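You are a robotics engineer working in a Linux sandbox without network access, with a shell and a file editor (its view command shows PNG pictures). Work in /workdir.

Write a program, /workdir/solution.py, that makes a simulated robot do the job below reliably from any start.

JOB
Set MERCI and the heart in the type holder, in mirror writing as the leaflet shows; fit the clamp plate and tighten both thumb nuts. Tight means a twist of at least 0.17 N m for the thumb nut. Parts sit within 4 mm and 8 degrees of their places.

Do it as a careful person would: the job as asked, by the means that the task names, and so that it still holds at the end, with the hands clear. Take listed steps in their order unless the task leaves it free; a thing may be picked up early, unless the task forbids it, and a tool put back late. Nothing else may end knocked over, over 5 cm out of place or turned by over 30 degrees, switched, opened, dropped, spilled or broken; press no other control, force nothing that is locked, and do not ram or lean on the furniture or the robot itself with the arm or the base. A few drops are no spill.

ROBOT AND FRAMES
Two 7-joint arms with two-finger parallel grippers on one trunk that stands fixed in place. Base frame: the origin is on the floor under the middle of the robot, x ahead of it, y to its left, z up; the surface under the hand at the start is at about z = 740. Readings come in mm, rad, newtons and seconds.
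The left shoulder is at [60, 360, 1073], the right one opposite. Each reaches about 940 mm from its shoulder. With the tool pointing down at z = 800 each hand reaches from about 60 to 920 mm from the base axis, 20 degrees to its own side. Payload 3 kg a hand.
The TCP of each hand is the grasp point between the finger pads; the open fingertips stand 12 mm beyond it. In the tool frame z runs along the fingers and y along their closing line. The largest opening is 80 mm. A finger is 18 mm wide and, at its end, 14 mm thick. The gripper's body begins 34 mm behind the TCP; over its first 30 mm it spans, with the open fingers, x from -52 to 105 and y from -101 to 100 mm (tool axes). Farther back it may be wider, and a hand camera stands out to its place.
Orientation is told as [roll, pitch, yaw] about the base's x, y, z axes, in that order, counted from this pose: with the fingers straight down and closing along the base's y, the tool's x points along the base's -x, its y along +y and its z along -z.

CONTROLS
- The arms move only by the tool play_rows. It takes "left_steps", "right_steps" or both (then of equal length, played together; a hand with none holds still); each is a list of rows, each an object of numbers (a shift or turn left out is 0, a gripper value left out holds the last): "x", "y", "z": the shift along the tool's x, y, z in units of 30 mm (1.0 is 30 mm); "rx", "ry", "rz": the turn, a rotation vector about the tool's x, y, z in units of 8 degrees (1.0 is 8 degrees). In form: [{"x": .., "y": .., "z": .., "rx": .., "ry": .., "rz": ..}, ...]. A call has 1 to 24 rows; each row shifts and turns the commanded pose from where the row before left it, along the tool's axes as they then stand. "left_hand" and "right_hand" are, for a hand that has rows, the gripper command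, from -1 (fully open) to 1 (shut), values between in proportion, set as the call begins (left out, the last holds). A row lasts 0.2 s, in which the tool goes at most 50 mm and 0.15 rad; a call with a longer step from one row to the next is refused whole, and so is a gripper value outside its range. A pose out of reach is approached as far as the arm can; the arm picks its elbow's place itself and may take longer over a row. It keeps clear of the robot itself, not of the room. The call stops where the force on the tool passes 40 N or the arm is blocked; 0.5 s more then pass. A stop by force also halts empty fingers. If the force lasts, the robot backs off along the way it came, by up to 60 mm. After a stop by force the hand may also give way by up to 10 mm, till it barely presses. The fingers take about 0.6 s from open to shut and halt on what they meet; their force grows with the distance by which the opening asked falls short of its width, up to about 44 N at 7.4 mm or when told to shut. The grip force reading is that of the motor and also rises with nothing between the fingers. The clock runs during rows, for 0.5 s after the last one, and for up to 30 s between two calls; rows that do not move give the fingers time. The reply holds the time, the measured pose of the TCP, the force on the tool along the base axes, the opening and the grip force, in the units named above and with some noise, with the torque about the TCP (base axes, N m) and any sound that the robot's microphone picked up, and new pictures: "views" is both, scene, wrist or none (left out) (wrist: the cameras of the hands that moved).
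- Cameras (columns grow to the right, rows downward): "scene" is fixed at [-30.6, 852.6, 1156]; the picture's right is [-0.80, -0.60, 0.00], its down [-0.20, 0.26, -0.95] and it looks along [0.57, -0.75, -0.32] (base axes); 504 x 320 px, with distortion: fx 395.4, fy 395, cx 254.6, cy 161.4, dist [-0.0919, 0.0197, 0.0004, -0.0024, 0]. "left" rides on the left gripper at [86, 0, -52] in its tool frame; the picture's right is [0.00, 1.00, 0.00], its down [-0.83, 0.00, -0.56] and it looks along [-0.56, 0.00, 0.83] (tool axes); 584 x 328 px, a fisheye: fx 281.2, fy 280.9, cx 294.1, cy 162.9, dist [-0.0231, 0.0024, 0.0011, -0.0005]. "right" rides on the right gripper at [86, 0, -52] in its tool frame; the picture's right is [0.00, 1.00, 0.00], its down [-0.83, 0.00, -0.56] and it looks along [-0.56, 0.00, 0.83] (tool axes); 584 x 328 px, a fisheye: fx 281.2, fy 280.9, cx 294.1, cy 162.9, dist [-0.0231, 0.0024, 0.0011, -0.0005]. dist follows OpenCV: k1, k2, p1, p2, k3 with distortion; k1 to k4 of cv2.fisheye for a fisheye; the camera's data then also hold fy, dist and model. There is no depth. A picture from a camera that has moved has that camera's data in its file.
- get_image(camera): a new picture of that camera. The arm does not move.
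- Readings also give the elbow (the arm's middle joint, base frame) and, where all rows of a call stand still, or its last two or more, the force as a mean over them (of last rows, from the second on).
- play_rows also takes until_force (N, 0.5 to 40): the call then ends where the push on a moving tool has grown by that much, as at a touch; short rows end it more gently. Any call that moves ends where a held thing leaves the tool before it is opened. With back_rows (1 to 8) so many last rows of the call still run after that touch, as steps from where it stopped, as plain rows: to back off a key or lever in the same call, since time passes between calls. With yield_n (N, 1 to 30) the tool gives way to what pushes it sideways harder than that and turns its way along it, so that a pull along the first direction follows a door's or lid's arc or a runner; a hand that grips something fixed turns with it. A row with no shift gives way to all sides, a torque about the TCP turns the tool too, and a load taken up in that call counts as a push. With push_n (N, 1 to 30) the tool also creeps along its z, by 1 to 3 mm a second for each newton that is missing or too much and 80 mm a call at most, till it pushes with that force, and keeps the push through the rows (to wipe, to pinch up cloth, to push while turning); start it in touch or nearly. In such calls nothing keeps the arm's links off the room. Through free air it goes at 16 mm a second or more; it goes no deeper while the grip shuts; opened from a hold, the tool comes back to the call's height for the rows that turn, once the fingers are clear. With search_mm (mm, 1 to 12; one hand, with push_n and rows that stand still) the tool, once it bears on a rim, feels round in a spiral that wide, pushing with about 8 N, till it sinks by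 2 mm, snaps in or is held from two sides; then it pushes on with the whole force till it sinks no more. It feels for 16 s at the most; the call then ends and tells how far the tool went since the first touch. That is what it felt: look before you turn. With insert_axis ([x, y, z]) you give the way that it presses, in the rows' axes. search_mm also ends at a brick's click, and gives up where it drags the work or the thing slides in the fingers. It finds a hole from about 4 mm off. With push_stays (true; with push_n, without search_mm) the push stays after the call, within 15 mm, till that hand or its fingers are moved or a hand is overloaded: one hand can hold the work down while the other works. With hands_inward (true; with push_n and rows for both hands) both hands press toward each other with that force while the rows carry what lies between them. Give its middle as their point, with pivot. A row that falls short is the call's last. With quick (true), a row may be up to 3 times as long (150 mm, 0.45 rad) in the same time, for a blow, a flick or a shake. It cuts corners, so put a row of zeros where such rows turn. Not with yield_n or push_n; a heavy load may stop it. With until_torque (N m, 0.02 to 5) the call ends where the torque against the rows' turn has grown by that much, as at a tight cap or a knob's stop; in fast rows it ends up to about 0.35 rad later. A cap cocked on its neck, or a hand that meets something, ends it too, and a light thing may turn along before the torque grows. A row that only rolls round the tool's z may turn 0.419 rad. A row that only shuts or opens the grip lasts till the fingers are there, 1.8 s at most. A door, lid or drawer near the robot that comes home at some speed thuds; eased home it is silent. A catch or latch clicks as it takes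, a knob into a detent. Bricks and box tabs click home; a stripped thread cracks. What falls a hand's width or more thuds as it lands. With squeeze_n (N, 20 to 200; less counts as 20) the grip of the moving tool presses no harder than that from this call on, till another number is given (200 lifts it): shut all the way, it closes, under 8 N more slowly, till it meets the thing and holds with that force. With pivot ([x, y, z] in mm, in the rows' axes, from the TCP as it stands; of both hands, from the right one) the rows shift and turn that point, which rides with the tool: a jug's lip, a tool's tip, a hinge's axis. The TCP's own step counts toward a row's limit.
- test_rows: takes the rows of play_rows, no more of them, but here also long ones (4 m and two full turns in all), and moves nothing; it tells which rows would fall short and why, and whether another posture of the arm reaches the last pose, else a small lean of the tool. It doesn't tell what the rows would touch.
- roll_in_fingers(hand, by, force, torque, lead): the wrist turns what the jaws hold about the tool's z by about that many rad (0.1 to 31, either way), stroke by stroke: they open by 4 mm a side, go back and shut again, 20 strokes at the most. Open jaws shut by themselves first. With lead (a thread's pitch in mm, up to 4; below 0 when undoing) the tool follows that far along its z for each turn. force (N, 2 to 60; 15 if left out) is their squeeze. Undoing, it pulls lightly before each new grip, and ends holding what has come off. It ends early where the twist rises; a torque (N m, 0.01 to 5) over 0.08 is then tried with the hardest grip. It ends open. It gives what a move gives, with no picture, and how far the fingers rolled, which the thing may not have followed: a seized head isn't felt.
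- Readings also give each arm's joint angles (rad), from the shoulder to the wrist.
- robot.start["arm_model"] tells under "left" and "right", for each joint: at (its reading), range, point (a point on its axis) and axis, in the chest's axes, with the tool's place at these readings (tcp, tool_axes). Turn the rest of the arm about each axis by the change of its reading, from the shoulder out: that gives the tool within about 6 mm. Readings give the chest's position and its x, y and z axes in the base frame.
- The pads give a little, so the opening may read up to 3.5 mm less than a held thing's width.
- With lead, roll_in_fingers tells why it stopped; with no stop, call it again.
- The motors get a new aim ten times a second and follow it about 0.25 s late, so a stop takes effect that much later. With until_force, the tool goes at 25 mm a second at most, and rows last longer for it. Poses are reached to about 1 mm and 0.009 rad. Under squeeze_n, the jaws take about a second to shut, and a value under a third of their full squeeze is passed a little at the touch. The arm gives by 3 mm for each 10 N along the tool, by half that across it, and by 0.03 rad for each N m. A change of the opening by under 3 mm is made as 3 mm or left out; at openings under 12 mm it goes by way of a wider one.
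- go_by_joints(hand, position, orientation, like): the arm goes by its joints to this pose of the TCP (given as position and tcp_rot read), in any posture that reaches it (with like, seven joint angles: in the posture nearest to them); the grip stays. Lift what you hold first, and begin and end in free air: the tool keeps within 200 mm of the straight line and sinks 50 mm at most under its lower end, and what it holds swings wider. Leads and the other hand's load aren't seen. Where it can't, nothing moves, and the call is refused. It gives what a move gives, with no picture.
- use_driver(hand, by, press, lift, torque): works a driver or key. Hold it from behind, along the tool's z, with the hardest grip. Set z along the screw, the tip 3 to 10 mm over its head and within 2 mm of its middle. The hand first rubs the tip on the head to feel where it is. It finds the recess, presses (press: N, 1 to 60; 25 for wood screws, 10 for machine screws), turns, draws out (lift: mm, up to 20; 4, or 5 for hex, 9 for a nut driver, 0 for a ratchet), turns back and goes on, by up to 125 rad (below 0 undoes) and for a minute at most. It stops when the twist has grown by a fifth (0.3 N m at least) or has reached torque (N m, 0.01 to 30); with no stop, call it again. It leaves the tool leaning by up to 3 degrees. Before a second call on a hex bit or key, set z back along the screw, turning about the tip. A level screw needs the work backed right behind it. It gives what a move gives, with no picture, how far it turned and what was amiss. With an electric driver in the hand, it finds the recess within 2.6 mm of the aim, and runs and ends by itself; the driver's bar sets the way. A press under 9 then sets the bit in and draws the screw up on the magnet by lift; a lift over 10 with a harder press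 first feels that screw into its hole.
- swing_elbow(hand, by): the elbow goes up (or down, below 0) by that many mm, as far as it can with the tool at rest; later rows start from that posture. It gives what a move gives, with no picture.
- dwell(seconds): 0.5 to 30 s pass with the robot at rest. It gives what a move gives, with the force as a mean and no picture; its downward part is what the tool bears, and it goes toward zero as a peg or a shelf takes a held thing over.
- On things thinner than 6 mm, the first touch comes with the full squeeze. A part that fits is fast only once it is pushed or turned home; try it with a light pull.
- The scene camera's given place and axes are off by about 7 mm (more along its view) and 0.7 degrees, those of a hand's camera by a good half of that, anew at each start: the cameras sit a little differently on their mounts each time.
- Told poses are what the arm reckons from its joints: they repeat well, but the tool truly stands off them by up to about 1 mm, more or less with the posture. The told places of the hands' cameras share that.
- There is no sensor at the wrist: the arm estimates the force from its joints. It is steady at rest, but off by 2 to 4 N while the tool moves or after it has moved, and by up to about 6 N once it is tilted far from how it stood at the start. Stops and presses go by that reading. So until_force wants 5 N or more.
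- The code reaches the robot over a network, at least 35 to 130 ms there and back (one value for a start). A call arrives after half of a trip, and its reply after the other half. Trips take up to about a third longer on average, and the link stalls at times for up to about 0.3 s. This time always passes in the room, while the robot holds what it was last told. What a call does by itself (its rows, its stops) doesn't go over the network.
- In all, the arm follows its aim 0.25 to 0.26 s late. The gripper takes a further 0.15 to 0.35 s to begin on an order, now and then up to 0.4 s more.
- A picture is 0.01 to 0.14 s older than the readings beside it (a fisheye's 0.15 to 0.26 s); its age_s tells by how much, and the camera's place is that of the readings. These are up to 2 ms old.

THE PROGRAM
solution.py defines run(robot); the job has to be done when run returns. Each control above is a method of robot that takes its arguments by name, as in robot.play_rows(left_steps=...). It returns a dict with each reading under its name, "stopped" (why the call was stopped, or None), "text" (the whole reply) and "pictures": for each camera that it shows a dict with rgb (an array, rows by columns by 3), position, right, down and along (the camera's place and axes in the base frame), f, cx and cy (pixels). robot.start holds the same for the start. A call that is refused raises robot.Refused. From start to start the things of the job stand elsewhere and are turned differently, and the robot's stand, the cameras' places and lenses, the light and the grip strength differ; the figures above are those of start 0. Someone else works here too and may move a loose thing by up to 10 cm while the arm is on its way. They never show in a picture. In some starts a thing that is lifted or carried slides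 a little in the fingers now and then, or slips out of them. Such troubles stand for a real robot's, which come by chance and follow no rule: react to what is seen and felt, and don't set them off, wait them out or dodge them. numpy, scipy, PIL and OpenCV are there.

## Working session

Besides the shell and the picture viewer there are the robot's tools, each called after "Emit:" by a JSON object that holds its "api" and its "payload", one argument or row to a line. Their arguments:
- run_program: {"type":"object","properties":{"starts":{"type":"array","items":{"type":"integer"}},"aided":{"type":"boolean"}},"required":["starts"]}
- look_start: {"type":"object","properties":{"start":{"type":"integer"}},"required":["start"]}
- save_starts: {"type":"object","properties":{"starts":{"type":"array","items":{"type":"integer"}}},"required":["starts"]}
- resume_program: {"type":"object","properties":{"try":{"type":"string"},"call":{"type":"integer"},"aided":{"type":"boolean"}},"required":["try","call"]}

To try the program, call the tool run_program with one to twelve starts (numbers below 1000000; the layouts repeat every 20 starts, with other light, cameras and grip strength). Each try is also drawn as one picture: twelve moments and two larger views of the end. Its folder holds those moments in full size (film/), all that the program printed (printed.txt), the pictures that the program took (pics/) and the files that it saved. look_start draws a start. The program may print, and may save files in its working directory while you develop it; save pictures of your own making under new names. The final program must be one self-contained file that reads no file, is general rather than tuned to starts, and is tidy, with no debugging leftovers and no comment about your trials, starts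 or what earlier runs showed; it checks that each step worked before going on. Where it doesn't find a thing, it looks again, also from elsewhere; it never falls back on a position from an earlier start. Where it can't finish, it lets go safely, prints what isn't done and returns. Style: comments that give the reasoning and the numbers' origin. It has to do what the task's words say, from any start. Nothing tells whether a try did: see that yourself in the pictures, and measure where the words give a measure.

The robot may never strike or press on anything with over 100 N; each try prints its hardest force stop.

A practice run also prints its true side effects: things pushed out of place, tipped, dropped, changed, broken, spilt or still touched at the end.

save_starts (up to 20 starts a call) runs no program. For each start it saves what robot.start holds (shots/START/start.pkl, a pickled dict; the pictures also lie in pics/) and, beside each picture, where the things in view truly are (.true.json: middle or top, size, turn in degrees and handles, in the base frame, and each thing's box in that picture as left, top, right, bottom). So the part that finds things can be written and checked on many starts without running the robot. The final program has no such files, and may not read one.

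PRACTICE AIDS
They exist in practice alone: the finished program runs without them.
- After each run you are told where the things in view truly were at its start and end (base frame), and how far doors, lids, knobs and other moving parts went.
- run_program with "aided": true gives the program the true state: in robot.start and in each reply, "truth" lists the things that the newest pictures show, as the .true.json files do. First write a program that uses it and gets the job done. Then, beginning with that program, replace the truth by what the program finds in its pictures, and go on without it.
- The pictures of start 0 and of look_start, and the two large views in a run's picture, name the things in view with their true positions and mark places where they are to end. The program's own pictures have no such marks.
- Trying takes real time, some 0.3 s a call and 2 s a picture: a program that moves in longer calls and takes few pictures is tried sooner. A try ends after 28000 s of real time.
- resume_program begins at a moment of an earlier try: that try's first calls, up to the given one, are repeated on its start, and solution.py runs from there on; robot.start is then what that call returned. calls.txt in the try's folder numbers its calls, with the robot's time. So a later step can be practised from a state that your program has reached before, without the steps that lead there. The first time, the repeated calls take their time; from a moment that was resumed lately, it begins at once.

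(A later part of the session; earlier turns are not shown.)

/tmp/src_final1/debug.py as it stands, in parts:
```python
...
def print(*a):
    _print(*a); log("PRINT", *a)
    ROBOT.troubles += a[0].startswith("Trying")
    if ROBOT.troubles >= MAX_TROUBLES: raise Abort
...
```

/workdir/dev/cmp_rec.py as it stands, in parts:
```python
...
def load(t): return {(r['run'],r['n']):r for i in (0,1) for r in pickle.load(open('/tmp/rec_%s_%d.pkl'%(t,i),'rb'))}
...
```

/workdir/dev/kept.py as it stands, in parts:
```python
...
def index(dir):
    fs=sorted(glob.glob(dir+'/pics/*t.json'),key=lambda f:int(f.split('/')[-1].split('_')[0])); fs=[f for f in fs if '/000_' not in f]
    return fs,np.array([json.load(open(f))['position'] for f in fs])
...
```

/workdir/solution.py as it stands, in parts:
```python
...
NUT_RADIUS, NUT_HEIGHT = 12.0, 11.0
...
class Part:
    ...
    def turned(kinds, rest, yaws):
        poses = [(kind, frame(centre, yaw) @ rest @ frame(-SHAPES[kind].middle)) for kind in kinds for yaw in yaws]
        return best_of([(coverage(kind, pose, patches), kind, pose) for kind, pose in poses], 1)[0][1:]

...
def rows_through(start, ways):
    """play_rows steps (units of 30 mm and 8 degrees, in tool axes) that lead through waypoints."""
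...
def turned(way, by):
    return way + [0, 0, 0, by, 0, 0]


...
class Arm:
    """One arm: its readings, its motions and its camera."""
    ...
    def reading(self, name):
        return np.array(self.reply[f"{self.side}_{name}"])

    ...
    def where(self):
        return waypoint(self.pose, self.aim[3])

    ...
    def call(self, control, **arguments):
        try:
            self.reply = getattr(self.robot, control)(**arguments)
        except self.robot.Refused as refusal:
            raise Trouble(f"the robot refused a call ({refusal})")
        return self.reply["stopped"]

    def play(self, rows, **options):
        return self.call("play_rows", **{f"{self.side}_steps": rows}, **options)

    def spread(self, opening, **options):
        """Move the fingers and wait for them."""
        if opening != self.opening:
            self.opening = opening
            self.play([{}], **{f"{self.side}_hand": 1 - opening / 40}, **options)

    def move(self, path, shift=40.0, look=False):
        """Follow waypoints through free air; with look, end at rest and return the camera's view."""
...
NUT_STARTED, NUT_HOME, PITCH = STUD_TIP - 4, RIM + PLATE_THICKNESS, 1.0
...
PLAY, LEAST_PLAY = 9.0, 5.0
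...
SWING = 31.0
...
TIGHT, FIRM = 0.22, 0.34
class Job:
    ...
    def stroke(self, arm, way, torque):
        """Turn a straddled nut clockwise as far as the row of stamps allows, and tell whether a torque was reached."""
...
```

View /workdir/pics/m1.png

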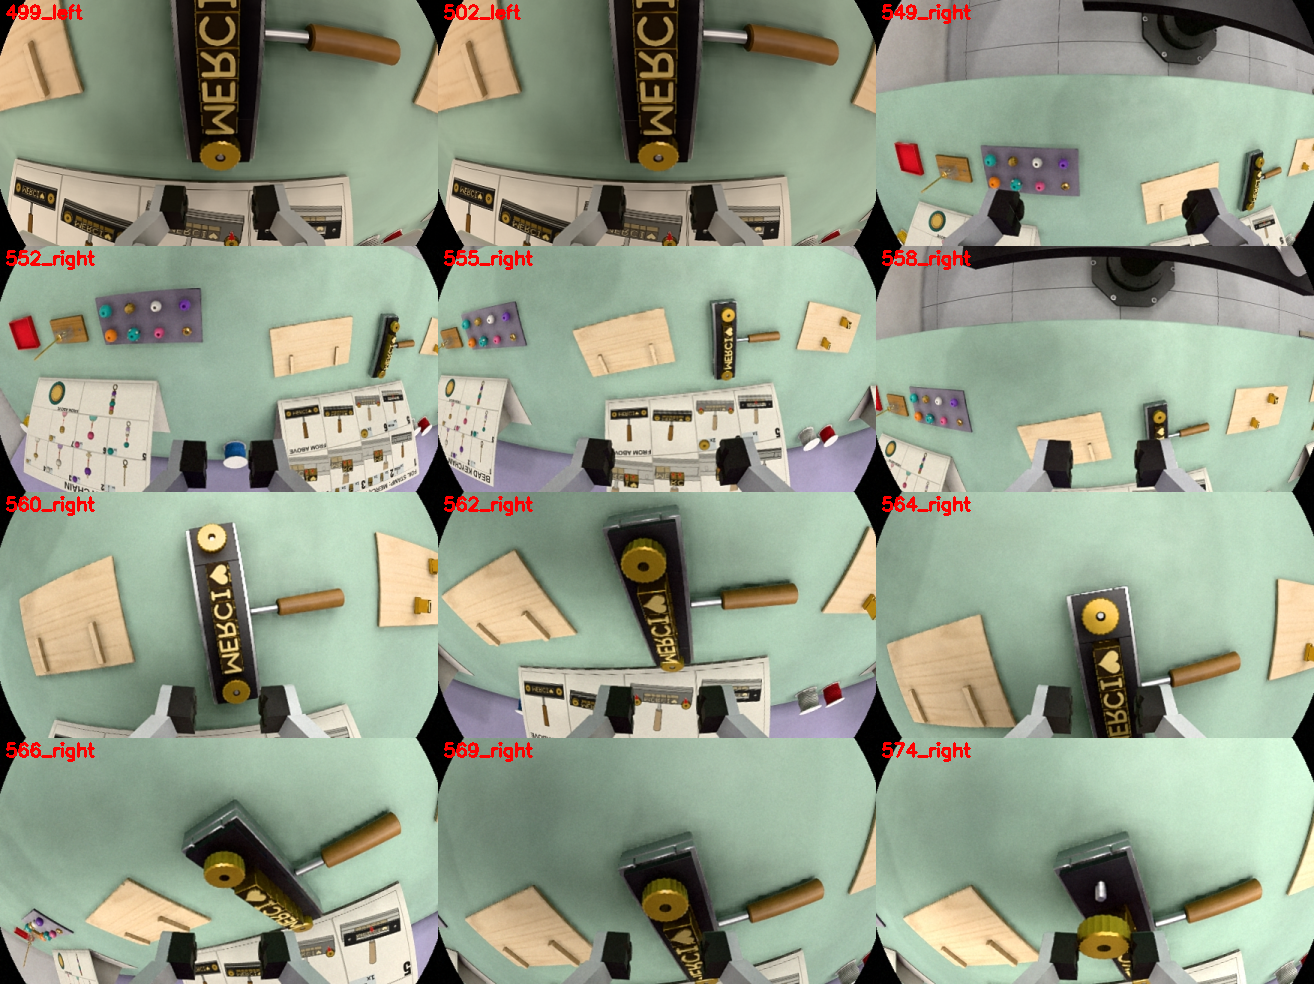

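```bash
cd /workdir; cat src/ex_common.py; echo ...; cat src/ex5.py; echo ...; cat src/ex6.py; echo; grep -n "def chart" -A22 src/25_fit.py; sed -n '/def looks/,/^    def /p' src/20_camera.py
```

```text
import pickle,time
np.set_printoptions(suppress=True,linewidth=200)
def press(A,goal,force=6,step=2.0,**o):
    ways=between(A.aim,goal,step,3)
    for f in range(0,len(ways),24):
        part=ways[f:f+24]
        st=A.play(rows_through(A.aim,part),until_force=force,**o)
        if st:
            A.aim=A.where; return st
        A.aim=part[-1]
    return None
def jaws(A,opening,**o):
    return A.play([{}],opening=opening,**o)
def truth(A,name=None,cam=None):
    r=A.robot.get_image(camera=cam or A.side)
    T=r.get('truth',[])
    return [t for t in T if name is None or name in t['name']]
def tp(t): return frame((*t['centre'][:2],t['foot_top_z'][0]),t['yaw'])
def st(A,tag=''):
    r=A.reply; s=A.side
    print('%-14s t=%.1f'%(tag,r['t']),np.round(A.where,1),'F',r[s+'_ft_force'],'M',r[s+'_moment'],'gap',r[s+'_finger_gap'],r[s+'_finger_force'],'|',r['stopped'])
def brief(T):
    for t in T: print('     ',t['name'],t['centre'],t['yaw'],t['tilt'],t['foot_top_z'])
WID=dict(m=19,e=12,r=14,c=15.5,i=11,h=21)
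NAME=dict(m='letter m stamp',e='letter e stamp',r='letter r stamp',c='letter c stamp',i='letter i stamp',h='heart stamp')
FLAT=[Box((-2000,2000),(-2000,2000),(0,TABLE))]
def mkarm(robot,side):
    s=robot.start
    if side not in s['pictures']: s['pictures'][side]=robot.get_image(camera=side)['pictures'][side]
    return Arm(robot,side)
def tail(A): print('   TEXT',[l for l in A.reply['text'].split('\n') if not l.startswith(('left_','right_','t:','chest'))])
...
def log(*a): pass
def keep(*a): pass
np.set_printoptions(suppress=True, precision=1, linewidth=200)
def run(robot):
    s = robot.start
    if "arm_model" not in s:
        import pickle
        s0 = pickle.load(open("/workdir/shots/7/start.pkl", "rb"))
    class R:
        Refused = robot.Refused
        def __getattr__(self, n): return getattr(robot, n)
    r = R(); r.start = dict(s)
    if "arm_model" not in s: r.start["arm_model"] = s0["arm_model"]
    if True:
        r.start["pictures"] = {**robot.get_image(camera="left")["pictures"], **robot.get_image(camera="right")["pictures"]}
    L, Rr = Arm(r, "left"), Arm(r, "right")
    L.aim = waypoint(L.pose, -167)
    print("aim", L.aim, "elbow", L.reading("elbow"), "model", L.posture(L.aim))
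    for d in [(0,0,10,0,0,0),(0,0,-10,0,0,0),(10,0,0,0,0,0),(-10,0,0,0,0,0),(0,10,0,0,0,0),(0,-10,0,0,0,0),(0,0,0,0,-10,0),(0,0,0,0,10,0),(30,0,30,0,0,0),(0,0,30,0,-20,0), (0,0,100,0,0,0)]:
        print(d, robot.test_rows(left_steps=rows_through(L.aim, [L.aim + d]))["text"][:250].replace("\n", " "))
    for d in [(0,0,10,0,0,0),(10,0,0,0,0,0),(0,0,0,0,-7,0),(0,0,10,0,0,0),(0,10,0,0,0,0)]:
        a = L.where
        L.play(rows_through(a, [a + d]) + [{}])
        print("move", d, L.where - a, L.reading("joint angles") * 57.3, L.reply["text"][-0:0].replace("\n", " "))
    for by in (100, -100):
        L.call("swing_elbow", hand="left", by=by)
        print("swing", by, L.reading("elbow"), L.where, L.reply["text"][:120].replace("\n", " "))
        a = L.where
        L.play(rows_through(a, [raised(a, 10)]) + [{}])
        print("  up", L.where - a)
...
def log(*a): pass
def keep(*a): pass
import pickle
def run(robot):
    arms = [Arm(robot, "left"), Arm(robot, "right")]
    for arm in arms:
        arm.move([np.r_[arm.aim[:2], PARKED[2], arm.aim[3:]]]); arm.park([])
    rng = np.random.default_rng(0); out = []
    for arm in arms:
        n = 0
        while n < 350:
            way = arm.mirrored([rng.uniform(150, 450), rng.uniform(-480, 100), rng.uniform(755, 900), rng.uniform(-220, 90), rng.uniform(-30, 45), rng.uniform(-10, 10)])
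            if arm.strain(way) > 2.5: continue
            n += 1
            via = np.r_[450, 0, 850, way[3], 0, 0]
            rows = rows_through(arm.aim, along_path(arm.aim, [via, way], 400, 60))
            text = robot.test_rows(**{arm.side + "_steps": rows})["text"]
            out.append((arm.side, way, len(rows), text))
    pickle.dump(out, open("tests.pkl", "wb"))

138:def chart(views, points, material):
139-    """A map of where the views show a material, from 1 (all do) to -1 (none does). Steep views count most."""
140-    total, weights = 0, 1e-4
141-    for view in views:
142-        weight = view.sees(points) * unit(view.origin - points)[..., 2] ** 4
143-        total, weights = total + weight * (2 * sample(view.looks[material], view.project(points)) - 1), weights + weight
144-    return (total / weights).astype(np.float32)
145-
146-
147-def peaks(score, least, spacing):
148-    """Indices of the local maxima of a map that reach a least value, the highest first."""
149-    tops = (score == cv2.dilate(score, np.ones((2 * int(spacing / CELL) + 1,) * 2))) & (score > least)
150-    return sorted(zip(*np.nonzero(tops)), key=lambda index: -score[index])
151-
152-
153-def match(views, points, pattern, yaws):
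154-    """Places (score, pose) where a flat pattern fits, the best first.
155-
156-    The pattern lists, for each material, rectangles (x0, x1, y0, y1) that should show it and ones that
157-    should not. A score of 1 means that all do so.
158-    """
159-    charts = {material: chart(views, points, material) for material in pattern}
160-    radius = max(np.hypot(max(-r[0], r[1]), max(-r[2], r[3])) for both in pattern.values() for rs in both for r in rs)
    def looks(self):
        """How much each pixel looks like each material, from 0 to 1."""
        light, red, blue = (values - neutral for values, neutral in zip(self.logs(), self.neutral))
        dark = ramp(light, -0.7, -1.1)
        table = ramp(red, 0.12, 0.05) * ramp(blue, -0.5, -0.3) * ramp(light, -1.5, -1.2)
        # Brass, and the cream of the letters at blue -0.3. In shadow the boards come near that, too.
        yellow = ramp(blue + 0.3 * ramp(light, -0.1, -1.1), -0.15, -0.22) * (1 - table)
        part = np.maximum(yellow, dark ** 2 * (1 - table))
        wood = ramp(red, 0.2, 0.26) * ramp(blue, 0.02, -0.03) * (1 - part)
        grey = ramp(red, 0.06, 0.12) * ramp(blue, -0.08, -0.01)
        return {"dark": dark, "table": table, "yellow": yellow, "part": part, "wood": wood, "grey": grey,
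                "other": (1 - table) * (1 - wood),
                "paper": grey * ramp(blue, 0.24, 0.17) * ramp(light, -0.9, -0.6),
                "brown": ramp(blue, -0.3, -0.5) * ramp(red, 0.3, 0.4)}
```

```bash
cd /workdir; cat src/40_arm.py
```

```text
# ----------------------------------------------------------------------------- the arms

# The hand in tool axes, from its description and from its outline in the other hand's camera.
FINGERTIP = 12.0
HAND_BODY = [
    Box((-24, 24), (-102, 102), (-155, -34)),
    Box((-52, -30), (-16, 16), (-80, -44)),                                     # housing opposite the camera
    Box((-13, 13), (-14, 14), (-13, 13), frame((92, 0, -64), pitch=-34)),       # camera
    Box((26, 80), (-6, 6), (-98, -66)),                                         # its stalk
]
HAND_POINTS = np.vstack([box.surface(12) for box in HAND_BODY])
# The left hand's waiting place, which the right one mirrors: well above the leaflets, which are 265 mm high.
PARKED = (340, 670, 1120, 20, 0, 0)


def finger_boxes(gap):
    """Both fingers at an opening: 14.5 mm thick at the tip, spreading to 27 mm at the root."""
    boxes = []
    for half_width, inner, outer, z in ((9, 0, 14.5, (-8, FINGERTIP)), (10, 8, 20, (-16, -8)), (11, 8, 27, (-34, -16))):
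        for side in (-1, 1):
            boxes.append(Box((-half_width, half_width), sorted(side * (gap / 2 + np.array([inner, outer]))), z))
    return boxes


def hand_points(gap, load=()):
    """Points on the hand, its fingers and the boxes (in tool axes) that it carries."""
    return np.vstack([HAND_POINTS] + [box.surface(4.5) for box in finger_boxes(gap)]
                     + [box.surface(8) for box in load])


def between(a, b, shift, turn):
    """Waypoints from just after a up to b, at most shift mm and turn degrees apart."""
    yaw, pitch, roll = np.abs(b[3:] - a[3:])
    count = max(1, int(np.ceil(max(np.linalg.norm(b[:3] - a[:3]) / shift, np.hypot(yaw + roll, pitch) / turn))))
    return [a + (b - a) * i / count for i in range(1, count + 1)]


def along_path(start, path, shift, turn):
    ways = []
    for a, b in zip([start] + list(path), path):
        ways += between(a, b, shift, turn)
    return ways


def rows_through(start, ways):
    """play_rows steps (units of 30 mm and 8 degrees, in tool axes) that lead through waypoints."""
    rows, last = [], tool_frame(start)
    for way in ways:
        pose = tool_frame(way)
        step = inverse(last) @ pose
        turn = Rotation.from_matrix(step[:3, :3]).as_rotvec(degrees=True)
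        rows.append(dict(zip(("x", "y", "z", "rx", "ry", "rz"), np.r_[step[:3, 3] / 30, turn / 8].tolist())))
        last = pose
    return rows


def raised(way, by):
    return way + [0, 0, by, 0, 0, 0]


def turned(way, by):
    return way + [0, 0, 0, by, 0, 0]


def lifted(way, points, extra=0.0):
    """A waypoint raised till the hand's points pass over all but the leaflets: a stamp in the holder is 41 mm high."""
    return raised(way, max(0, TABLE + 48 + extra - apply(tool_frame(way), points)[:, 2].min()))


class Arm:
    """One arm: its readings, its motions and its camera."""

    # Link lengths from arm_model: shoulder to elbow, elbow to wrist, wrist to the hand's axis, and on to the TCP.
    UPPER, FOREARM, CRANK, HAND = 326.6, 392.8, 88.0, 207.0
    FOREARM_BEND = np.arctan2(82.5, 384)
    MAX_ROWS = 24

    def __init__(self, robot, side):
        self.robot, self.side, self.reply = robot, side, robot.start
        self.sign = 1 if side == "left" else -1
        model = robot.start["arm_model"][side]
        self.shoulder = np.array(robot.start["chest position"]) + model["point"][0]
        self.twist_range = np.degrees(model["range"][6])
        self.aim = waypoint(self.pose)
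        self.opening = 80.0
        self.load = []
        self.eye = Eye(self.pose, robot.start["pictures"][side])
        self.calibrated = False
        self.parked_joints = None

    def reading(self, name):
        return np.array(self.reply[f"{self.side}_{name}"])

    @property
    def pose(self):
        roll, pitch, yaw = np.degrees(self.reading("tcp_rot"))
        return tool_frame(np.r_[self.reading("position"), yaw, pitch, roll])

    @property
    def where(self):
        return waypoint(self.pose, self.aim[3])

    @property
    def gap(self):
        return float(self.reading("finger_gap"))

    @property
    def points(self):
        return hand_points(self.gap, self.load)

    def mirrored(self, way):
        """This arm's counterpart of a waypoint of the left arm."""
        return np.array(way, float) * (1, self.sign, 1, self.sign, 1, self.sign)

    # -- what the arm can reach

    def posture(self, way):
        """Elbow, wrist, wrist bend and last joint's angle with the elbow up, which the arm prefers."""
        pose = tool_frame(way)
        axis = pose[:3, 2]
        head = pose[:3, 3] - self.HAND * axis
        back = (self.shoulder - head) * [1, 1, 0]
        for _ in range(4):
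            back = unit(back - (back @ axis) * axis)
            wrist = head + self.CRANK * back
            span = np.linalg.norm(wrist - self.shoulder)
            out = (wrist - self.shoulder) / span
            over = unit(UP - out[2] * out)
            angle = np.arccos(np.clip((span ** 2 + self.FOREARM ** 2 - self.UPPER ** 2)
                                      / (2 * span * self.FOREARM), -1, 1))
            forearm = np.cos(angle + self.FOREARM_BEND) * out - np.sin(angle + self.FOREARM_BEND) * over
            # The small second term keeps the wrist's hinge defined where hand and forearm line up.
            hinge = np.cross(forearm, axis)
            plane = np.cross(over, out)
            hinge = unit(hinge * np.sign(hinge @ plane) + 0.1 * plane)
            back = np.cross(hinge, axis)
        elbow = wrist - self.FOREARM * (np.cos(angle) * out - np.sin(angle) * over)
        bend = np.degrees(np.arctan2(-forearm @ back, forearm @ axis))
        twist = -np.degrees(np.arctan2(np.cross(back, pose[:3, 0]) @ axis, back @ pose[:3, 0]))
        rough = way[3] - self.bearing(way)
        return elbow, wrist, bend, self.sign * (rough + wrap(twist - rough))

    def bearing(self, way):
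        return np.degrees(np.arctan2(way[1] - self.shoulder[1], way[0] - self.shoulder[0]))

    def strain(self, way):
        """0 for an easy pose, over 1 where the elbow would have to swing far out, infinite out of reach."""
        _, wrist, bend, twist = self.posture(way)
        span = np.linalg.norm(wrist - self.shoulder)
        spare = min(twist - self.twist_range[0], self.twist_range[1] - twist)
        # The elbow is straight at a span of 719 mm and folded to its stop at 213 mm.
        if not 140 < span < 705 or spare < -15 or bend < -30:
            return np.inf
        # Far across the body the shoulder joints come to their stops, and the wrist meets the other arm
        # from 230 mm off its shoulder on.
        across = np.linalg.norm(wrist - self.shoulder * (1, -1, 1))
        return np.maximum(0, [(span - 660) / 60, (290 - span) / 70, (20 - spare) / 20, (15 - bend) / 20,
                              (-55 - self.sign * self.bearing(way)) / 12, (260 - across) / 30]).sum()

    def ways_for(self, pose):
        """The waypoints, a whole turn apart, that give a tool pose; the easiest first."""
        way = waypoint(pose)
        ways = [turned(way, by) for by in (-360, 0, 360)]
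        ways = [(self.strain(w), i, w) for i, w in enumerate(ways) if abs(w[3] - self.bearing(w)) < 260]
        return [w for strain, _, w in sorted(ways) if strain < np.inf]

    def clearance(self, ways, obstacles, points, give_up=0.0):
        """Least distance of the hand's points, the wrist and the forearm from the obstacles."""
        least = np.inf
        for way in ways:
            pose = tool_frame(way)
            elbow, wrist, _, _ = self.posture(way)
            hand = apply(pose, points)
            # The links are about 50 mm in radius; 10 mm more allow for another place of the elbow.
            links = np.vstack([apply(pose, [(0, 0, -z) for z in (160, 207, 245)]), np.linspace(wrist, elbow, 6)])
            for box in obstacles:
                least = min(least, box.distance(links).min() - 60)
                if box.distance(way[:3]) < 200:
                    least = min(least, box.distance(hand).min())
            if least < give_up:
                break
        return least

    def reaches(self, path):
        """Ask the robot whether it can follow a path from here, clear of itself."""
        rows = rows_through(self.aim, along_path(self.aim, path, 400, 60))
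        if len(rows) > self.MAX_ROWS:
            return False
        try:
            return "fall short" not in self.robot.test_rows(**{f"{self.side}_steps": rows})["text"]
        except self.robot.Refused:
            return False

    def route(self, start, goal, obstacles, points, loaded):
        """Free paths to a goal, the shortest first: up, across and down, by way of one more point if need be.

        A load is carried low, so that it takes no harm and stays on the table should it fall.
        """
        if self.clearance([goal], obstacles, points) < 0:
            return
        options = []
        for extra in (0, 70) if loaded else (0, 70, 160, 290):
            a, b = lifted(start, points, extra), lifted(goal, points, extra)
            options.append([a, b])
            for dx, dy in itertools.product((0, -70, 70, -150, 150), (0, -120, 120)):
                via = (a + b) / 2 + [dx, dy, 0, 0, 0, 0]
                options.append([a, via, b])
                options.append([a, np.r_[via[:3], a[3:]], np.r_[via[:3], b[3:]], b])

        def length(path):
            ways = np.array([start] + path + [goal])
            return np.linalg.norm(np.diff(ways[:, :3], axis=0), axis=1).sum() + 30 * len(path)

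        allowed = max(1.0, self.strain(start), self.strain(goal)) + 0.8
        # The start itself may be a little too near to something that has been seen since.
        least = min(0, self.clearance([start], obstacles, points))
        for path in sorted(options, key=length):
            ways = along_path(path[0], path[1:], 30, 12)
            if max(map(self.strain, ways)) <= allowed and self.clearance(ways, obstacles, points, least) >= least:
                yield [w for w, before in zip(path, [start] + path) if np.abs(w - before).max() > 0.01] + [goal]

    def path_to(self, goal, obstacles, then=()):
        """A free path from here that the robot agrees to follow, along with some further waypoints."""
        paths = self.route(self.aim, goal, obstacles, self.points, bool(self.load))
        return next((path for path in itertools.islice(paths, 6) if self.reaches(path + list(then))), None)

    # -- motions

    def call(self, control, **arguments):
        try:
            self.reply = getattr(self.robot, control)(**arguments)
        except self.robot.Refused as refusal:
            raise Trouble(f"the robot refused a call ({refusal})")
        return self.reply["stopped"]

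    def play(self, rows, **options):
        return self.call("play_rows", **{f"{self.side}_steps": rows}, **options)

    def spread(self, opening, **options):
        """Move the fingers and wait for them."""
        if opening != self.opening:
            self.opening = opening
            self.play([{}], **{f"{self.side}_hand": 1 - opening / 40}, **options)

    def move(self, path, shift=40.0, look=False):
        """Follow waypoints through free air; with look, end at rest and return the camera's view."""
        ways = along_path(self.aim, path, shift, min(8.0, shift / 2))
        # A picture is up to 0.26 s old and the arm 0.25 s late: one more row lets both catch up.
        ways += ways[-1:] * look
        for first in range(0, len(ways), self.MAX_ROWS):
            part = ways[first:first + self.MAX_ROWS]
            views = "wrist" if look and first + self.MAX_ROWS >= len(ways) else "none"
            # After fast rows the arm may still lag by some mm; then it gets one more.
            for part in (part, part[-1:]):
                stopped = self.play(rows_through(self.aim, part), views=views)
                self.aim = part[-1]
                miss = self.where - self.aim
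                if stopped or np.linalg.norm(miss[:3]) < 3:
                    break
            if stopped or np.linalg.norm(miss[:3]) > 6 or np.abs(miss[3:]).max() > 3:
                log("miss", stopped, miss, self.aim, self.reading("joint angles") * 57.3)
                self.aim = self.where
                if stopped:
                    raise Trouble(f"the {self.side} arm was {stopped}")
                raise Stalled(f"the {self.side} arm did not get where it was sent")
        # The robot does not tell its commanded pose. Poses scatter evenly about it, so a running
        # mean of the misses keeps the two from drifting apart after stops.
        self.aim = self.aim + 0.25 * miss
        return View(self.eye, self.pose, self.gap, self.reply["pictures"][self.side]) if look else None

    def follow(self, path, look=False):
        view = self.move(path, 25.0 if self.load else 45.0, look)
        # An elbow that had to swing out stays there, in the way of the other arm, unless it is brought back.
        if self.strain(self.aim) < 0.3 and self.reading("elbow")[2] < self.posture(self.aim)[0][2] - 40:
            log("swing", self.side, self.aim, self.reading("elbow"), self.posture(self.aim)[0])
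            self.call("swing_elbow", hand=self.side, by=300)
        return view

    def go(self, goal, obstacles, look=False):
        """Go to a waypoint; if there is no way from here, or the arm stalls, by way of its waiting place."""
        with suppress(Stalled):
            if path := self.path_to(goal, obstacles):
                return self.follow(path, look)
        self.park(obstacles)
        if path := self.path_to(goal, obstacles):
            return self.follow(path, look)
        raise Trouble(f"the {self.side} arm has no free way")

    def park(self, obstacles):
        """Go to the side and into the usual posture, since the joints can wind toward their stops."""
        goal = self.mirrored(PARKED)
        # Where it can't get there, it rises as far as it can, and is then free to go by its joints.
        for path in (self.path_to(goal, obstacles), None):
            with suppress(Stalled):
                self.follow(path or [np.r_[self.aim[:2], goal[2], self.aim[3:]]])
                break
        if self.parked_joints is None:
            self.parked_joints = self.reading("joint angles")
        if np.abs(self.aim - goal).max() > 5 or np.abs(self.reading("joint angles") - self.parked_joints).max() > 0.5:
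            log("unwind", self.side, self.aim, self.reading("joint angles") * 10)
            self.call("go_by_joints", hand=self.side, position=goal[:3].tolist(),
                      orientation=np.radians(goal[:2:-1]).tolist(), like=self.parked_joints.tolist())
            self.aim = waypoint(self.pose)

    def press(self, goal, shift=2.0, force=6.0):
        """Creep toward a goal till something resists, and tell how far short of it the tool is.

        The force estimate wanders by up to 4 N; short rows keep the overshoot of a stop to a few N.
        """
        ways = between(self.aim, goal, shift, 3.0)
        for first in range(0, len(ways), self.MAX_ROWS):
            part = ways[first:first + self.MAX_ROWS]
            if self.play(rows_through(self.aim, part), until_force=force):
                self.aim = self.where
                break
            self.aim = part[-1]
        return float(np.linalg.norm(self.where[:3] - goal[:3]))

    def rise(self, extra=0.0, look=False):
        """Go straight up, clear of the things on the table."""
        return self.move([lifted(self.aim, self.points, extra)], 15.0, look)

    def viewpoint(self, target, distance, yaw, pitch):
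        """The tool pose at which the camera looks straight at a target from a distance."""
        pose = tool_frame([0, 0, 0, yaw, pitch, 0])
        pose[:3, 3] = target - apply(pose @ self.eye.mount, (0, 0, distance))
        return pose
```

```bash
cd /workdir; cat > src/ex7.py <<'E'
def log(*a): pass
def keep(*a): pass
import pickle
np.set_printoptions(suppress=True, precision=3, linewidth=200)
def run(robot):
    s = dict(robot.start)
    s.setdefault("arm_model", pickle.load(open("/workdir/shots/1/start.pkl", "rb"))["arm_model"])
    class R:
        Refused = robot.Refused
        def __getattr__(self, n): return getattr(robot, n)
    r = R(); r.start = s
    s["pictures"] = robot.get_image(camera="left")["pictures"]
    arm = Arm(r, "left"); arm.opening = None
    way = turned(arm.where, -SWING); way[4:] = 0
    print("way", way)
    def truth():
        T = robot.get_image(camera="left").get("truth") or []
        return [t["yaw"] for t in T if "nut" in t["name"] and np.hypot(*(np.array(t["centre"][:2]) - way[:2])) < 20], [t["yaw"] for t in T if "holder" in t["name"]]
    def text(): return [l for l in arm.reply["text"].split("\n") if not l.startswith(("left_", "right_", "t:", "chest"))]
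    print(truth())
    for force, torque, n in ((30, 0.22, 8), (60, 0.22, 8), (15, 0.22, 6)):
        for _ in range(n):
            arm.move([turned(way, SWING)]); t0 = arm.reply["t"]; m0 = arm.reading("moment")
            stopped = arm.call("roll_in_fingers", hand="left", by=np.radians(2 * SWING), force=force, torque=torque, lead=PITCH)
            print(force, torque, "%.1f s" % (arm.reply["t"] - t0), "to %.1f" % (arm.where[3] - way[3]), m0[2], arm.reading("moment")[2], text(), truth())
            arm.aim, arm.opening = arm.where, None
            arm.spread(2 * NUT_RADIUS + PLAY)
    for rep in range(3):
        arm.move([turned(way, SWING)])
        arm.play([{}] * 3); print("open", arm.reading("moment"))
        arm.spread(0, squeeze_n=200); arm.play([{}] * 3); print("shut", arm.reading("moment"), arm.reading("finger_force"), arm.gap)
        for i in range(12):
            goal = turned(arm.aim, -1.0 if i < 6 else -4.0)
            arm.play(rows_through(arm.aim, [goal] * 4)); arm.aim = goal
            print("  at %.1f  is %.2f" % (goal[3] - way[3], arm.where[3] - way[3]), arm.reading("moment"), arm.reading("ft_force"), truth() if i % 3 == 2 else "")
        arm.spread(2 * NUT_RADIUS + PLAY); arm.play([{}] * 3); print("open", arm.reading("moment"))
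E
cat src/[0-9]*.py src/ex7.py > solution.py; python3 -m py_compile solution.py
```

```text
(no output)
```

Emit:
{"api": "resume_program", "payload": {
  "try": "051_start121",
  "call": 468,
  "aided": true
}}

```text
start 121: the program ran to its end; ended at 1509 s after 156 calls; force stops 0; side effects: none; picture: runs/052_start121/film.png
truly, at the start (base frame, mm): type holder middle [544.0, -11.0, 757.0], turned 10.0 degrees; heart stamp middle [465.0, 426.0, 754.0], turned -38.0 degrees; letter i stamp middle [383.0, 284.0, 754.0], turned -177.0 degrees; letter c stamp middle [352.0, 106.0, 754.0], turned 37.0 degrees; letter r stamp middle [714.0, 151.0, 754.0], turned -150.0 degrees; letter e stamp middle [400.0, 152.0, 754.0], turned -31.0 degrees; letter m stamp middle [687.0, 282.0, 754.0], turned 74.0 degrees; clamp plate middle [595.0, -258.0, 756.0], turned -77.0 degrees; thumb nut middle [408.0, -134.0, 746.0], turned -173.0 degrees; thumb nut middle [408.0, -244.0, 746.0], turned -163.0 degrees; leaflet middle [785.0, -104.0, 873.0], turned -82.0 degrees; clamp rest middle [566.0, -265.0, 747.0], turned -77.0 degrees; letter a stamp middle [474.0, 261.0, 760.0], turned -90.0 degrees; letter l stamp middle [536.0, 209.0, 760.0], turned -90.0 degrees; type board middle [505.0, 235.0, 743.0], turned -90.0 degrees; small flower middle [418.0, 543.0, 758.0], turned -56.0 degrees
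truly, at the end (base frame, mm): type holder middle [543.0, -13.0, 757.0], turned 9.0 degrees; heart stamp middle [516.0, -69.0, 766.0], turned 9.0 degrees; letter i stamp middle [532.0, -66.0, 766.0], turned -171.0 degrees; letter c stamp middle [545.0, -64.0, 766.0], turned 9.0 degrees; letter r stamp middle [559.0, -62.0, 766.0], turned 9.0 degrees; letter e stamp middle [572.0, -59.0, 766.0], turned 9.0 degrees; letter m stamp middle [588.0, -57.0, 766.0], turned 9.0 degrees; clamp plate middle [551.0, -62.0, 762.0], turned 9.0 degrees; thumb nut middle [484.0, -74.0, 776.0], turned -171.0 degrees; thumb nut middle [619.0, -52.0, 770.0], turned 72.0 degrees; leaflet middle [785.0, -104.0, 873.0], turned -82.0 degrees; clamp rest middle [566.0, -265.0, 747.0], turned -77.0 degrees; letter l stamp middle [536.0, 209.0, 760.0], turned -90.0 degrees; type board middle [505.0, 235.0, 743.0], turned -90.0 degrees; letter a stamp middle [474.0, 261.0, 760.0], turned -90.0 degrees; new bead middle [478.0, -691.0, 757.0], turned -90.0 degrees
, [10.0])
open [-0.71 -0.07  0.05]
shut [-0.72 -0.16 -0.04] 21.0 23.3
  at 30.0  is 29.80 [-0.68 -0.01  0.09] [ 0.7  1.8 -1.3] 
  at 29.0  is 28.71 [-0.56  0.03  0.08] [-0.9  2.4 -1. ] 
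  at 28.0  is 27.91 [-0.62  0.01  0.24] [-1.   2.6 -0.6] ([73.0], [9.0])
  at 27.0  is 26.99 [-0.67  0.06  0.18] [-0.4  2.4 -1.5] 
  at 26.0  is 26.30 [-0.65  0.03  0.2 ] [-0.2  2.5 -1.7] 
  at 25.0  is 25.21 [-0.6   0.06  0.21] [-0.3  1.9 -2. ] ([73.0], [9.0])
  at 21.0  is 20.80 [-0.61  0.11  0.13] [ 0.7  2.5 -1.1] 
  at 17.0  is 16.91 [-0.61  0.25  0.2 ] [ 1.6  2.7 -1.8] 
  at 13.0  is 13.12 [-0.44  0.25  0.  ] [ 1.4  2.2 -2. ] ([72.0], [9.0])
  at 9.0  is 8.88 [-0.54  0.2  -0.06] [ 4.1  2.8 -2.4] 
  at 5.0  is 4.82 [-0.38  0.06 -0.03] [ 0.4  3.4 -0.7] 
  at 1.0  is 0.69 [-0.5   0.09 -0.15] [ 3.   1.7 -0.7] ([72.0], [9.0])
open [-0.49  0.12 -0.07]
open [-0.56  0.12 -0.04]
shut [-0.53  0.18 -0.17] 22.1 23.7
  at 30.0  is 29.80 [-0.52  0.21 -0.14] [0.8 2.4 0.4] 
  at 29.0  is 28.82 [-0.52  0.18  0.02] [1.5 2.6 0. ] 
  at 28.0  is 27.91 [-0.46  0.15  0.05] [ 0.7  2.6 -0.1] ([73.0], [9.0])
  at 27.0  is 27.10 [-0.52  0.21  0.07] [ 1.9  2.9 -0.5] 
  at 26.0  is 26.30 [-0.61  0.11  0.07] [-0.1  3.4  0.4] 
  at 25.0  is 25.16 [-0.58  0.05  0.03] [1.1 2.5 0.4] ([72.0], [9.0])
  at 21.0  is 21.15 [-0.43  0.03  0.19] [ 0.2  2.4 -0.2] 
  at 17.0  is 17.19 [-0.49 -0.11  0.3 ] [-2.2  2.7 -0.3] 
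  at 13.0  is 13.07 [-0.72 -0.21  0.08] [-0.4  1.8 -1.1] ([72.0], [9.0])
  at 9.0  is 9.11 [-0.65 -0.04  0.09] [-0.3  3.1  0. ] 
  at 5.0  is 4.70 [-0.8   0.03 -0.2 ] [-0.3  2.8 -0.9] 
  at 1.0  is 0.69 [-0.65  0.26 -0.22] [ 2.4  2.3 -1.4] ([72.0], [9.0])
open [-0.74  0.23 -0.15]
open [-0.45  0.12  0.01]
shut [-0.44  0.21 -0.07] 21.5 23.7
  at 30.0  is 29.91 [-0.47  0.16 -0.12] [ 0.6  2.4 -0.8] 
  at 29.0  is 28.88 [-0.46  0.13 -0.02] [ 1.3  2.  -0.9] 
  at 28.0  is 27.91 [-0.44  0.14  0.02] [ 1.2  1.8 -0.9] ([72.0], [9.0])
  at 27.0  is 26.99 [-0.52  0.16  0.11] [ 2.2  1.9 -0.7] 
  at 26.0  is 26.19 [-0.44  0.17  0.18] [ 1.5  2.1 -0.7] 
  at 25.0  is 25.04 [-0.44  0.06  0.26] [-0.6  3.   1.2] ([72.0], [9.0])
  at 21.0  is 21.20 [-0.2   0.09  0.03] [ 1.8  1.8 -1.7] 
  at 17.0  is 17.08 [-0.24  0.1  -0.03] [ 0.9  1.7 -0.6] 
  at 13.0  is 13.12 [-0.45  0.09 -0.09] [-0.2 -0.7 -0.3] ([71.0], [9.0])
  at 9.0  is 8.88 [-0.51 -0.1  -0.06] [1.6 0.9 0. ] 
  at 5.0  is 4.59 [-0.51  0.19 -0.14] [2.3 0.3 0.4] 
  at 1.0  is 0.81 [-0.54 -0.05 -0.07] [-0.4  0.4  0.9] ([71.0], [9.0])
open [-0.6  -0.08 -0.01]
```

```bash
cd /workdir; cp /tmp/solution_final1.py solution.py; head -26 runs/052_start121/printed.txt | cut -c1-420; for r in 046 047 048 049 050; do grep -h " roll " runs/${r}_*/log.txt; done | awk '$4=="0.34"{f++; if($5=="True")ft++} END{print "firm",f,"stopped",ft}'; grep -c "did not become tight" runs/0[234]*/printed.txt runs/050*/printed.txt | grep -v ":0"
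```

```text
way [618.9   -51.4   778.9     8.992   0.      0.   ]
([82.0], [9.0])
30 0.22 15.6 s to -1.6 -0.15 -0.12 ['fingers rolled: 0.873', 'strokes: 2', 'stopped: the twist at the wrist rose to the torque asked for'] ([81.0], [9.0])
30 0.22 8.5 s to -31.0 -0.02 -0.11 ['fingers rolled: 1.082', 'strokes: 2'] ([80.0], [9.0])
30 0.22 8.4 s to -30.8 -0.08 -0.1 ['fingers rolled: 1.082', 'strokes: 2'] ([79.0], [10.0])
30 0.22 8.4 s to -30.8 -0.08 -0.18 ['fingers rolled: 1.082', 'strokes: 2'] ([78.0], [10.0])
30 0.22 8.4 s to -30.8 0.23 -0.01 ['fingers rolled: 1.082', 'strokes: 2'] ([78.0], [10.0])
30 0.22 8.7 s to -31.0 -0.09 -0.08 ['fingers rolled: 1.082', 'strokes: 2'] ([77.0], [9.0])
30 0.22 15.9 s to -31.4 0.05 -0.01 ['fingers rolled: 1.082', 'strokes: 3'] ([76.0], [9.0])
30 0.22 11.8 s to 28.9 -0.14 0.04 ['fingers rolled: 0.035', 'strokes: 2', 'stopped: the twist at the wrist rose to the torque asked for'] ([76.0], [9.0])
60 0.22 12.8 s to 27.8 0.04 -0.14 ['fingers rolled: 0.035', 'strokes: 2', 'stopped: the twist at the wrist rose to the torque asked for'] ([75.0], [9.0])
60 0.22 12.8 s to 28.2 -0.16 0.04 ['fingers rolled: 0.035', 'strokes: 2', 'stopped: the twist at the wrist rose to the torque asked for'] ([75.0], [9.0])
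60 0.22 12.7 s to 27.7 -0.08 0.06 ['fingers rolled: 0.017', 'strokes: 2', 'stopped: the twist at the wrist rose to the torque asked for'] ([75.0], [9.0])
60 0.22 12.7 s to 28.7 -0.05 -0.07 ['fingers rolled: 0.035', 'strokes: 2', 'stopped: the twist at the wrist rose to the torque asked for'] ([75.0], [9.0])
60 0.22 13.0 s to 28.2 0.0 -0.22 ['fingers rolled: 0.035', 'strokes: 2', 'stopped: the twist at the wrist rose to the torque asked for'] ([75.0], [9.0])
60 0.22 12.8 s to 28.3 -0.16 -0.02 ['fingers rolled: 0.035', 'strokes: 2', 'stopped: the twist at the wrist rose to the torque asked for'] ([75.0], [9.0])
60 0.22 12.8 s to 27.6 -0.04 0.0 ['fingers rolled: 0.017', 'strokes: 2', 'stopped: the twist at the wrist rose to the torque asked for'] ([74.0], [9.0])
60 0.22 12.8 s to 27.6 -0.14 -0.05 ['fingers rolled: 0.035', 'strokes: 2', 'stopped: the twist at the wrist rose to the torque asked for'] ([74.0], [9.0])
15 0.22 11.6 s to 27.6 -0.09 -0.01 ['fingers rolled: 0.035', 'strokes: 2', 'stopped: the twist at the wrist rose to the torque asked for'] ([74.0], [9.0])
15 0.22 11.9 s to 27.5 -0.06 -0.08 ['fingers rolled: 0.035', 'strokes: 2', 'stopped: the twist at the wrist rose to the torque asked for'] ([74.0], [9.0])
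15 0.22 11.9 s to 27.5 -0.09 -0.09 ['fingers rolled: 0.035', 'strokes: 2', 'stopped: the twist at the wrist rose to the torque asked for'] ([74.0], [9.0])
15 0.22 11.6 s to 27.5 0.03 -0.01 ['fingers rolled: 0.035', 'strokes: 2', 'stopped: the twist at the wrist rose to the torque asked for'] ([74.0], [9.0])
15 0.22 15.7 s to -32.4 -0.1 0.01 ['fingers rolled: 1.082', 'strokes: 3'] ([73.0], [9.0])
15 0.22 11.6 s to 27.1 0.01 0.05 ['fingers rolled: 0.035', 'strokes: 2', 'stopped: the twist at the wrist rose to the torque asked for'] ([73.0], [10.0])
open [-0.71 -0.07  0.05]
shut [-0.72 -0.16 -0.04] 21.0 23.3
firm 265 stopped 104
runs/026_start25/printed.txt:2
```

```bash
cd /workdir; python3 - <<'E'
s=open('src/ex7.py').read()
i=s.index("    for force, torque, n in")
s=s[:i]+'''    def stroke(force, torque):
        arm.move([turned(way, SWING)]); t0 = arm.reply["t"]
        stopped = arm.call("roll_in_fingers", hand="left", by=np.radians(2 * SWING), force=force, torque=torque, lead=PITCH)
        print(force, torque, "%.1f s" % (arm.reply["t"] - t0), "to %.1f" % (arm.where[3] - way[3]), text(), truth())
        arm.aim, arm.opening = arm.where, None
        arm.spread(2 * NUT_RADIUS + PLAY)
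        return stopped
    stops = 0
    for _ in range(48):
        stops += bool(stroke(60, TIGHT))
        if stops == 5: break
    for _ in range(6): stroke(60, FIRM)
    for _ in range(4): stroke(60, TIGHT)
    for _ in range(4): stroke(60, 0.6)
'''
open('src/ex8.py','w').write(s)
E
cat src/[0-9]*.py src/ex8.py > solution.py; python3 -m py_compile solution.py
```

```text
(no output)
```

Emit:
{"api": "resume_program", "payload": {
  "try": "051_start121",
  "call": 297,
  "aided": true
}}

```text
start 121: the program ran to its end; ended at 1185 s after 226 calls; force stops 0; side effects: none; picture: runs/053_start121/film.png
truly, at the start (base frame, mm): type holder middle [544.0, -11.0, 757.0], turned 10.0 degrees; heart stamp middle [465.0, 426.0, 754.0], turned -38.0 degrees; letter i stamp middle [383.0, 284.0, 754.0], turned -177.0 degrees; letter c stamp middle [352.0, 106.0, 754.0], turned 37.0 degrees; letter r stamp middle [714.0, 151.0, 754.0], turned -150.0 degrees; letter e stamp middle [400.0, 152.0, 754.0], turned -31.0 degrees; letter m stamp middle [687.0, 282.0, 754.0], turned 74.0 degrees; clamp plate middle [595.0, -258.0, 756.0], turned -77.0 degrees; thumb nut middle [408.0, -134.0, 746.0], turned -173.0 degrees; thumb nut middle [408.0, -244.0, 746.0], turned -163.0 degrees; leaflet middle [785.0, -104.0, 873.0], turned -82.0 degrees; clamp rest middle [566.0, -265.0, 747.0], turned -77.0 degrees; letter a stamp middle [474.0, 261.0, 760.0], turned -90.0 degrees; letter l stamp middle [536.0, 209.0, 760.0], turned -90.0 degrees; type board middle [505.0, 235.0, 743.0], turned -90.0 degrees; small flower middle [418.0, 543.0, 758.0], turned -56.0 degrees
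truly, at the end (base frame, mm): type holder middle [544.0, -13.0, 757.0], turned 9.0 degrees; heart stamp middle [516.0, -69.0, 766.0], turned 9.0 degrees; letter i stamp middle [532.0, -66.0, 766.0], turned -171.0 degrees; letter c stamp middle [545.0, -64.0, 766.0], turned 9.0 degrees; letter r stamp middle [560.0, -62.0, 766.0], turned 9.0 degrees; letter e stamp middle [573.0, -60.0, 766.0], turned 9.0 degrees; letter m stamp middle [588.0, -57.0, 766.0], turned 9.0 degrees; clamp plate middle [551.0, -63.0, 762.0], turned 9.0 degrees; thumb nut middle [485.0, -74.0, 776.0], turned -171.0 degrees; thumb nut middle [619.0, -52.0, 770.0], turned 79.0 degrees; leaflet middle [785.0, -104.0, 873.0], turned -82.0 degrees; clamp rest middle [566.0, -265.0, 747.0], turned -77.0 degrees; letter l stamp middle [536.0, 209.0, 760.0], turned -90.0 degrees; type board middle [505.0, 235.0, 743.0], turned -90.0 degrees; letter a stamp middle [474.0, 261.0, 760.0], turned -90.0 degrees; new bead middle [478.0, -691.0, 757.0], turned -90.0 degrees
gers rolled: 1.082', 'strokes: 2'] ([-167.0], [9.0])
60 0.22 7.2 s to -31.2 ['fingers rolled: 1.082', 'strokes: 2'] ([130.0], [9.0])
60 0.22 7.3 s to -31.1 ['fingers rolled: 1.082', 'strokes: 2'] ([68.0], [9.0])
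60 0.22 7.3 s to -31.1 ['fingers rolled: 1.082', 'strokes: 2'] ([13.0], [9.0])
60 0.22 7.2 s to -31.1 ['fingers rolled: 1.082', 'strokes: 2'] ([-50.0], [9.0])
60 0.22 7.2 s to -31.1 ['fingers rolled: 1.082', 'strokes: 2'] ([-112.0], [9.0])
60 0.22 7.2 s to -30.7 ['fingers rolled: 1.082', 'strokes: 2'] ([-167.0], [10.0])
60 0.22 7.2 s to -31.2 ['fingers rolled: 1.082', 'strokes: 2'] ([131.0], [10.0])
60 0.22 15.5 s to 24.0 ['fingers rolled: 0.646', 'strokes: 2', 'stopped: the twist at the wrist rose to the torque asked for'] ([105.0], [10.0])
60 0.22 13.0 s to 19.4 ['fingers rolled: 0.035', 'strokes: 2', 'stopped: the twist at the wrist rose to the torque asked for'] ([101.0], [10.0])
60 0.22 13.1 s to 16.4 ['fingers rolled: 0.209', 'strokes: 2', 'stopped: the twist at the wrist rose to the torque asked for'] ([98.0], [9.0])
60 0.22 13.2 s to 14.7 ['fingers rolled: 0.192', 'strokes: 2', 'stopped: the twist at the wrist rose to the torque asked for'] ([97.0], [9.0])
60 0.22 13.2 s to 13.6 ['fingers rolled: 0.209', 'strokes: 2', 'stopped: the twist at the wrist rose to the torque asked for'] ([96.0], [10.0])
60 0.34 7.8 s to -31.2 ['fingers rolled: 1.082', 'strokes: 2'] ([94.0], [10.0])
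60 0.34 7.8 s to -30.7 ['fingers rolled: 1.082', 'strokes: 2'] ([92.0], [9.0])
60 0.34 7.8 s to -31.3 ['fingers rolled: 1.082', 'strokes: 2'] ([90.0], [9.0])
60 0.34 8.1 s to -31.0 ['fingers rolled: 1.082', 'strokes: 2'] ([88.0], [9.0])
60 0.34 8.4 s to -30.7 ['fingers rolled: 1.082', 'strokes: 2'] ([87.0], [9.0])
60 0.34 7.8 s to -31.4 ['fingers rolled: 1.082', 'strokes: 2'] ([86.0], [9.0])
60 0.22 16.4 s to 0.5 ['fingers rolled: 1.082', 'strokes: 2'] ([85.0], [9.0])
60 0.22 14.2 s to 0.9 ['fingers rolled: 0.384', 'strokes: 2', 'stopped: the twist at the wrist rose to the torque asked for'] ([84.0], [9.0])
60 0.22 8.4 s to -31.2 ['fingers rolled: 1.082', 'strokes: 2'] ([83.0], [9.0])
60 0.22 16.3 s to -2.6 ['fingers rolled: 1.082', 'strokes: 2'] ([82.0], [9.0])
60 0.6 7.2 s to -30.7 ['fingers rolled: 1.082', 'strokes: 2'] ([81.0], [9.0])
60 0.6 7.5 s to -31.1 ['fingers rolled: 1.082', 'strokes: 2'] ([80.0], [9.0])
60 0.6 7.2 s to -31.1 ['fingers rolled: 1.082', 'strokes: 2'] ([79.0], [9.0])
60 0.6 7.3 s to -30.5 ['fingers rolled: 1.082', 'strokes: 2'] ([79.0], [9.0])
```

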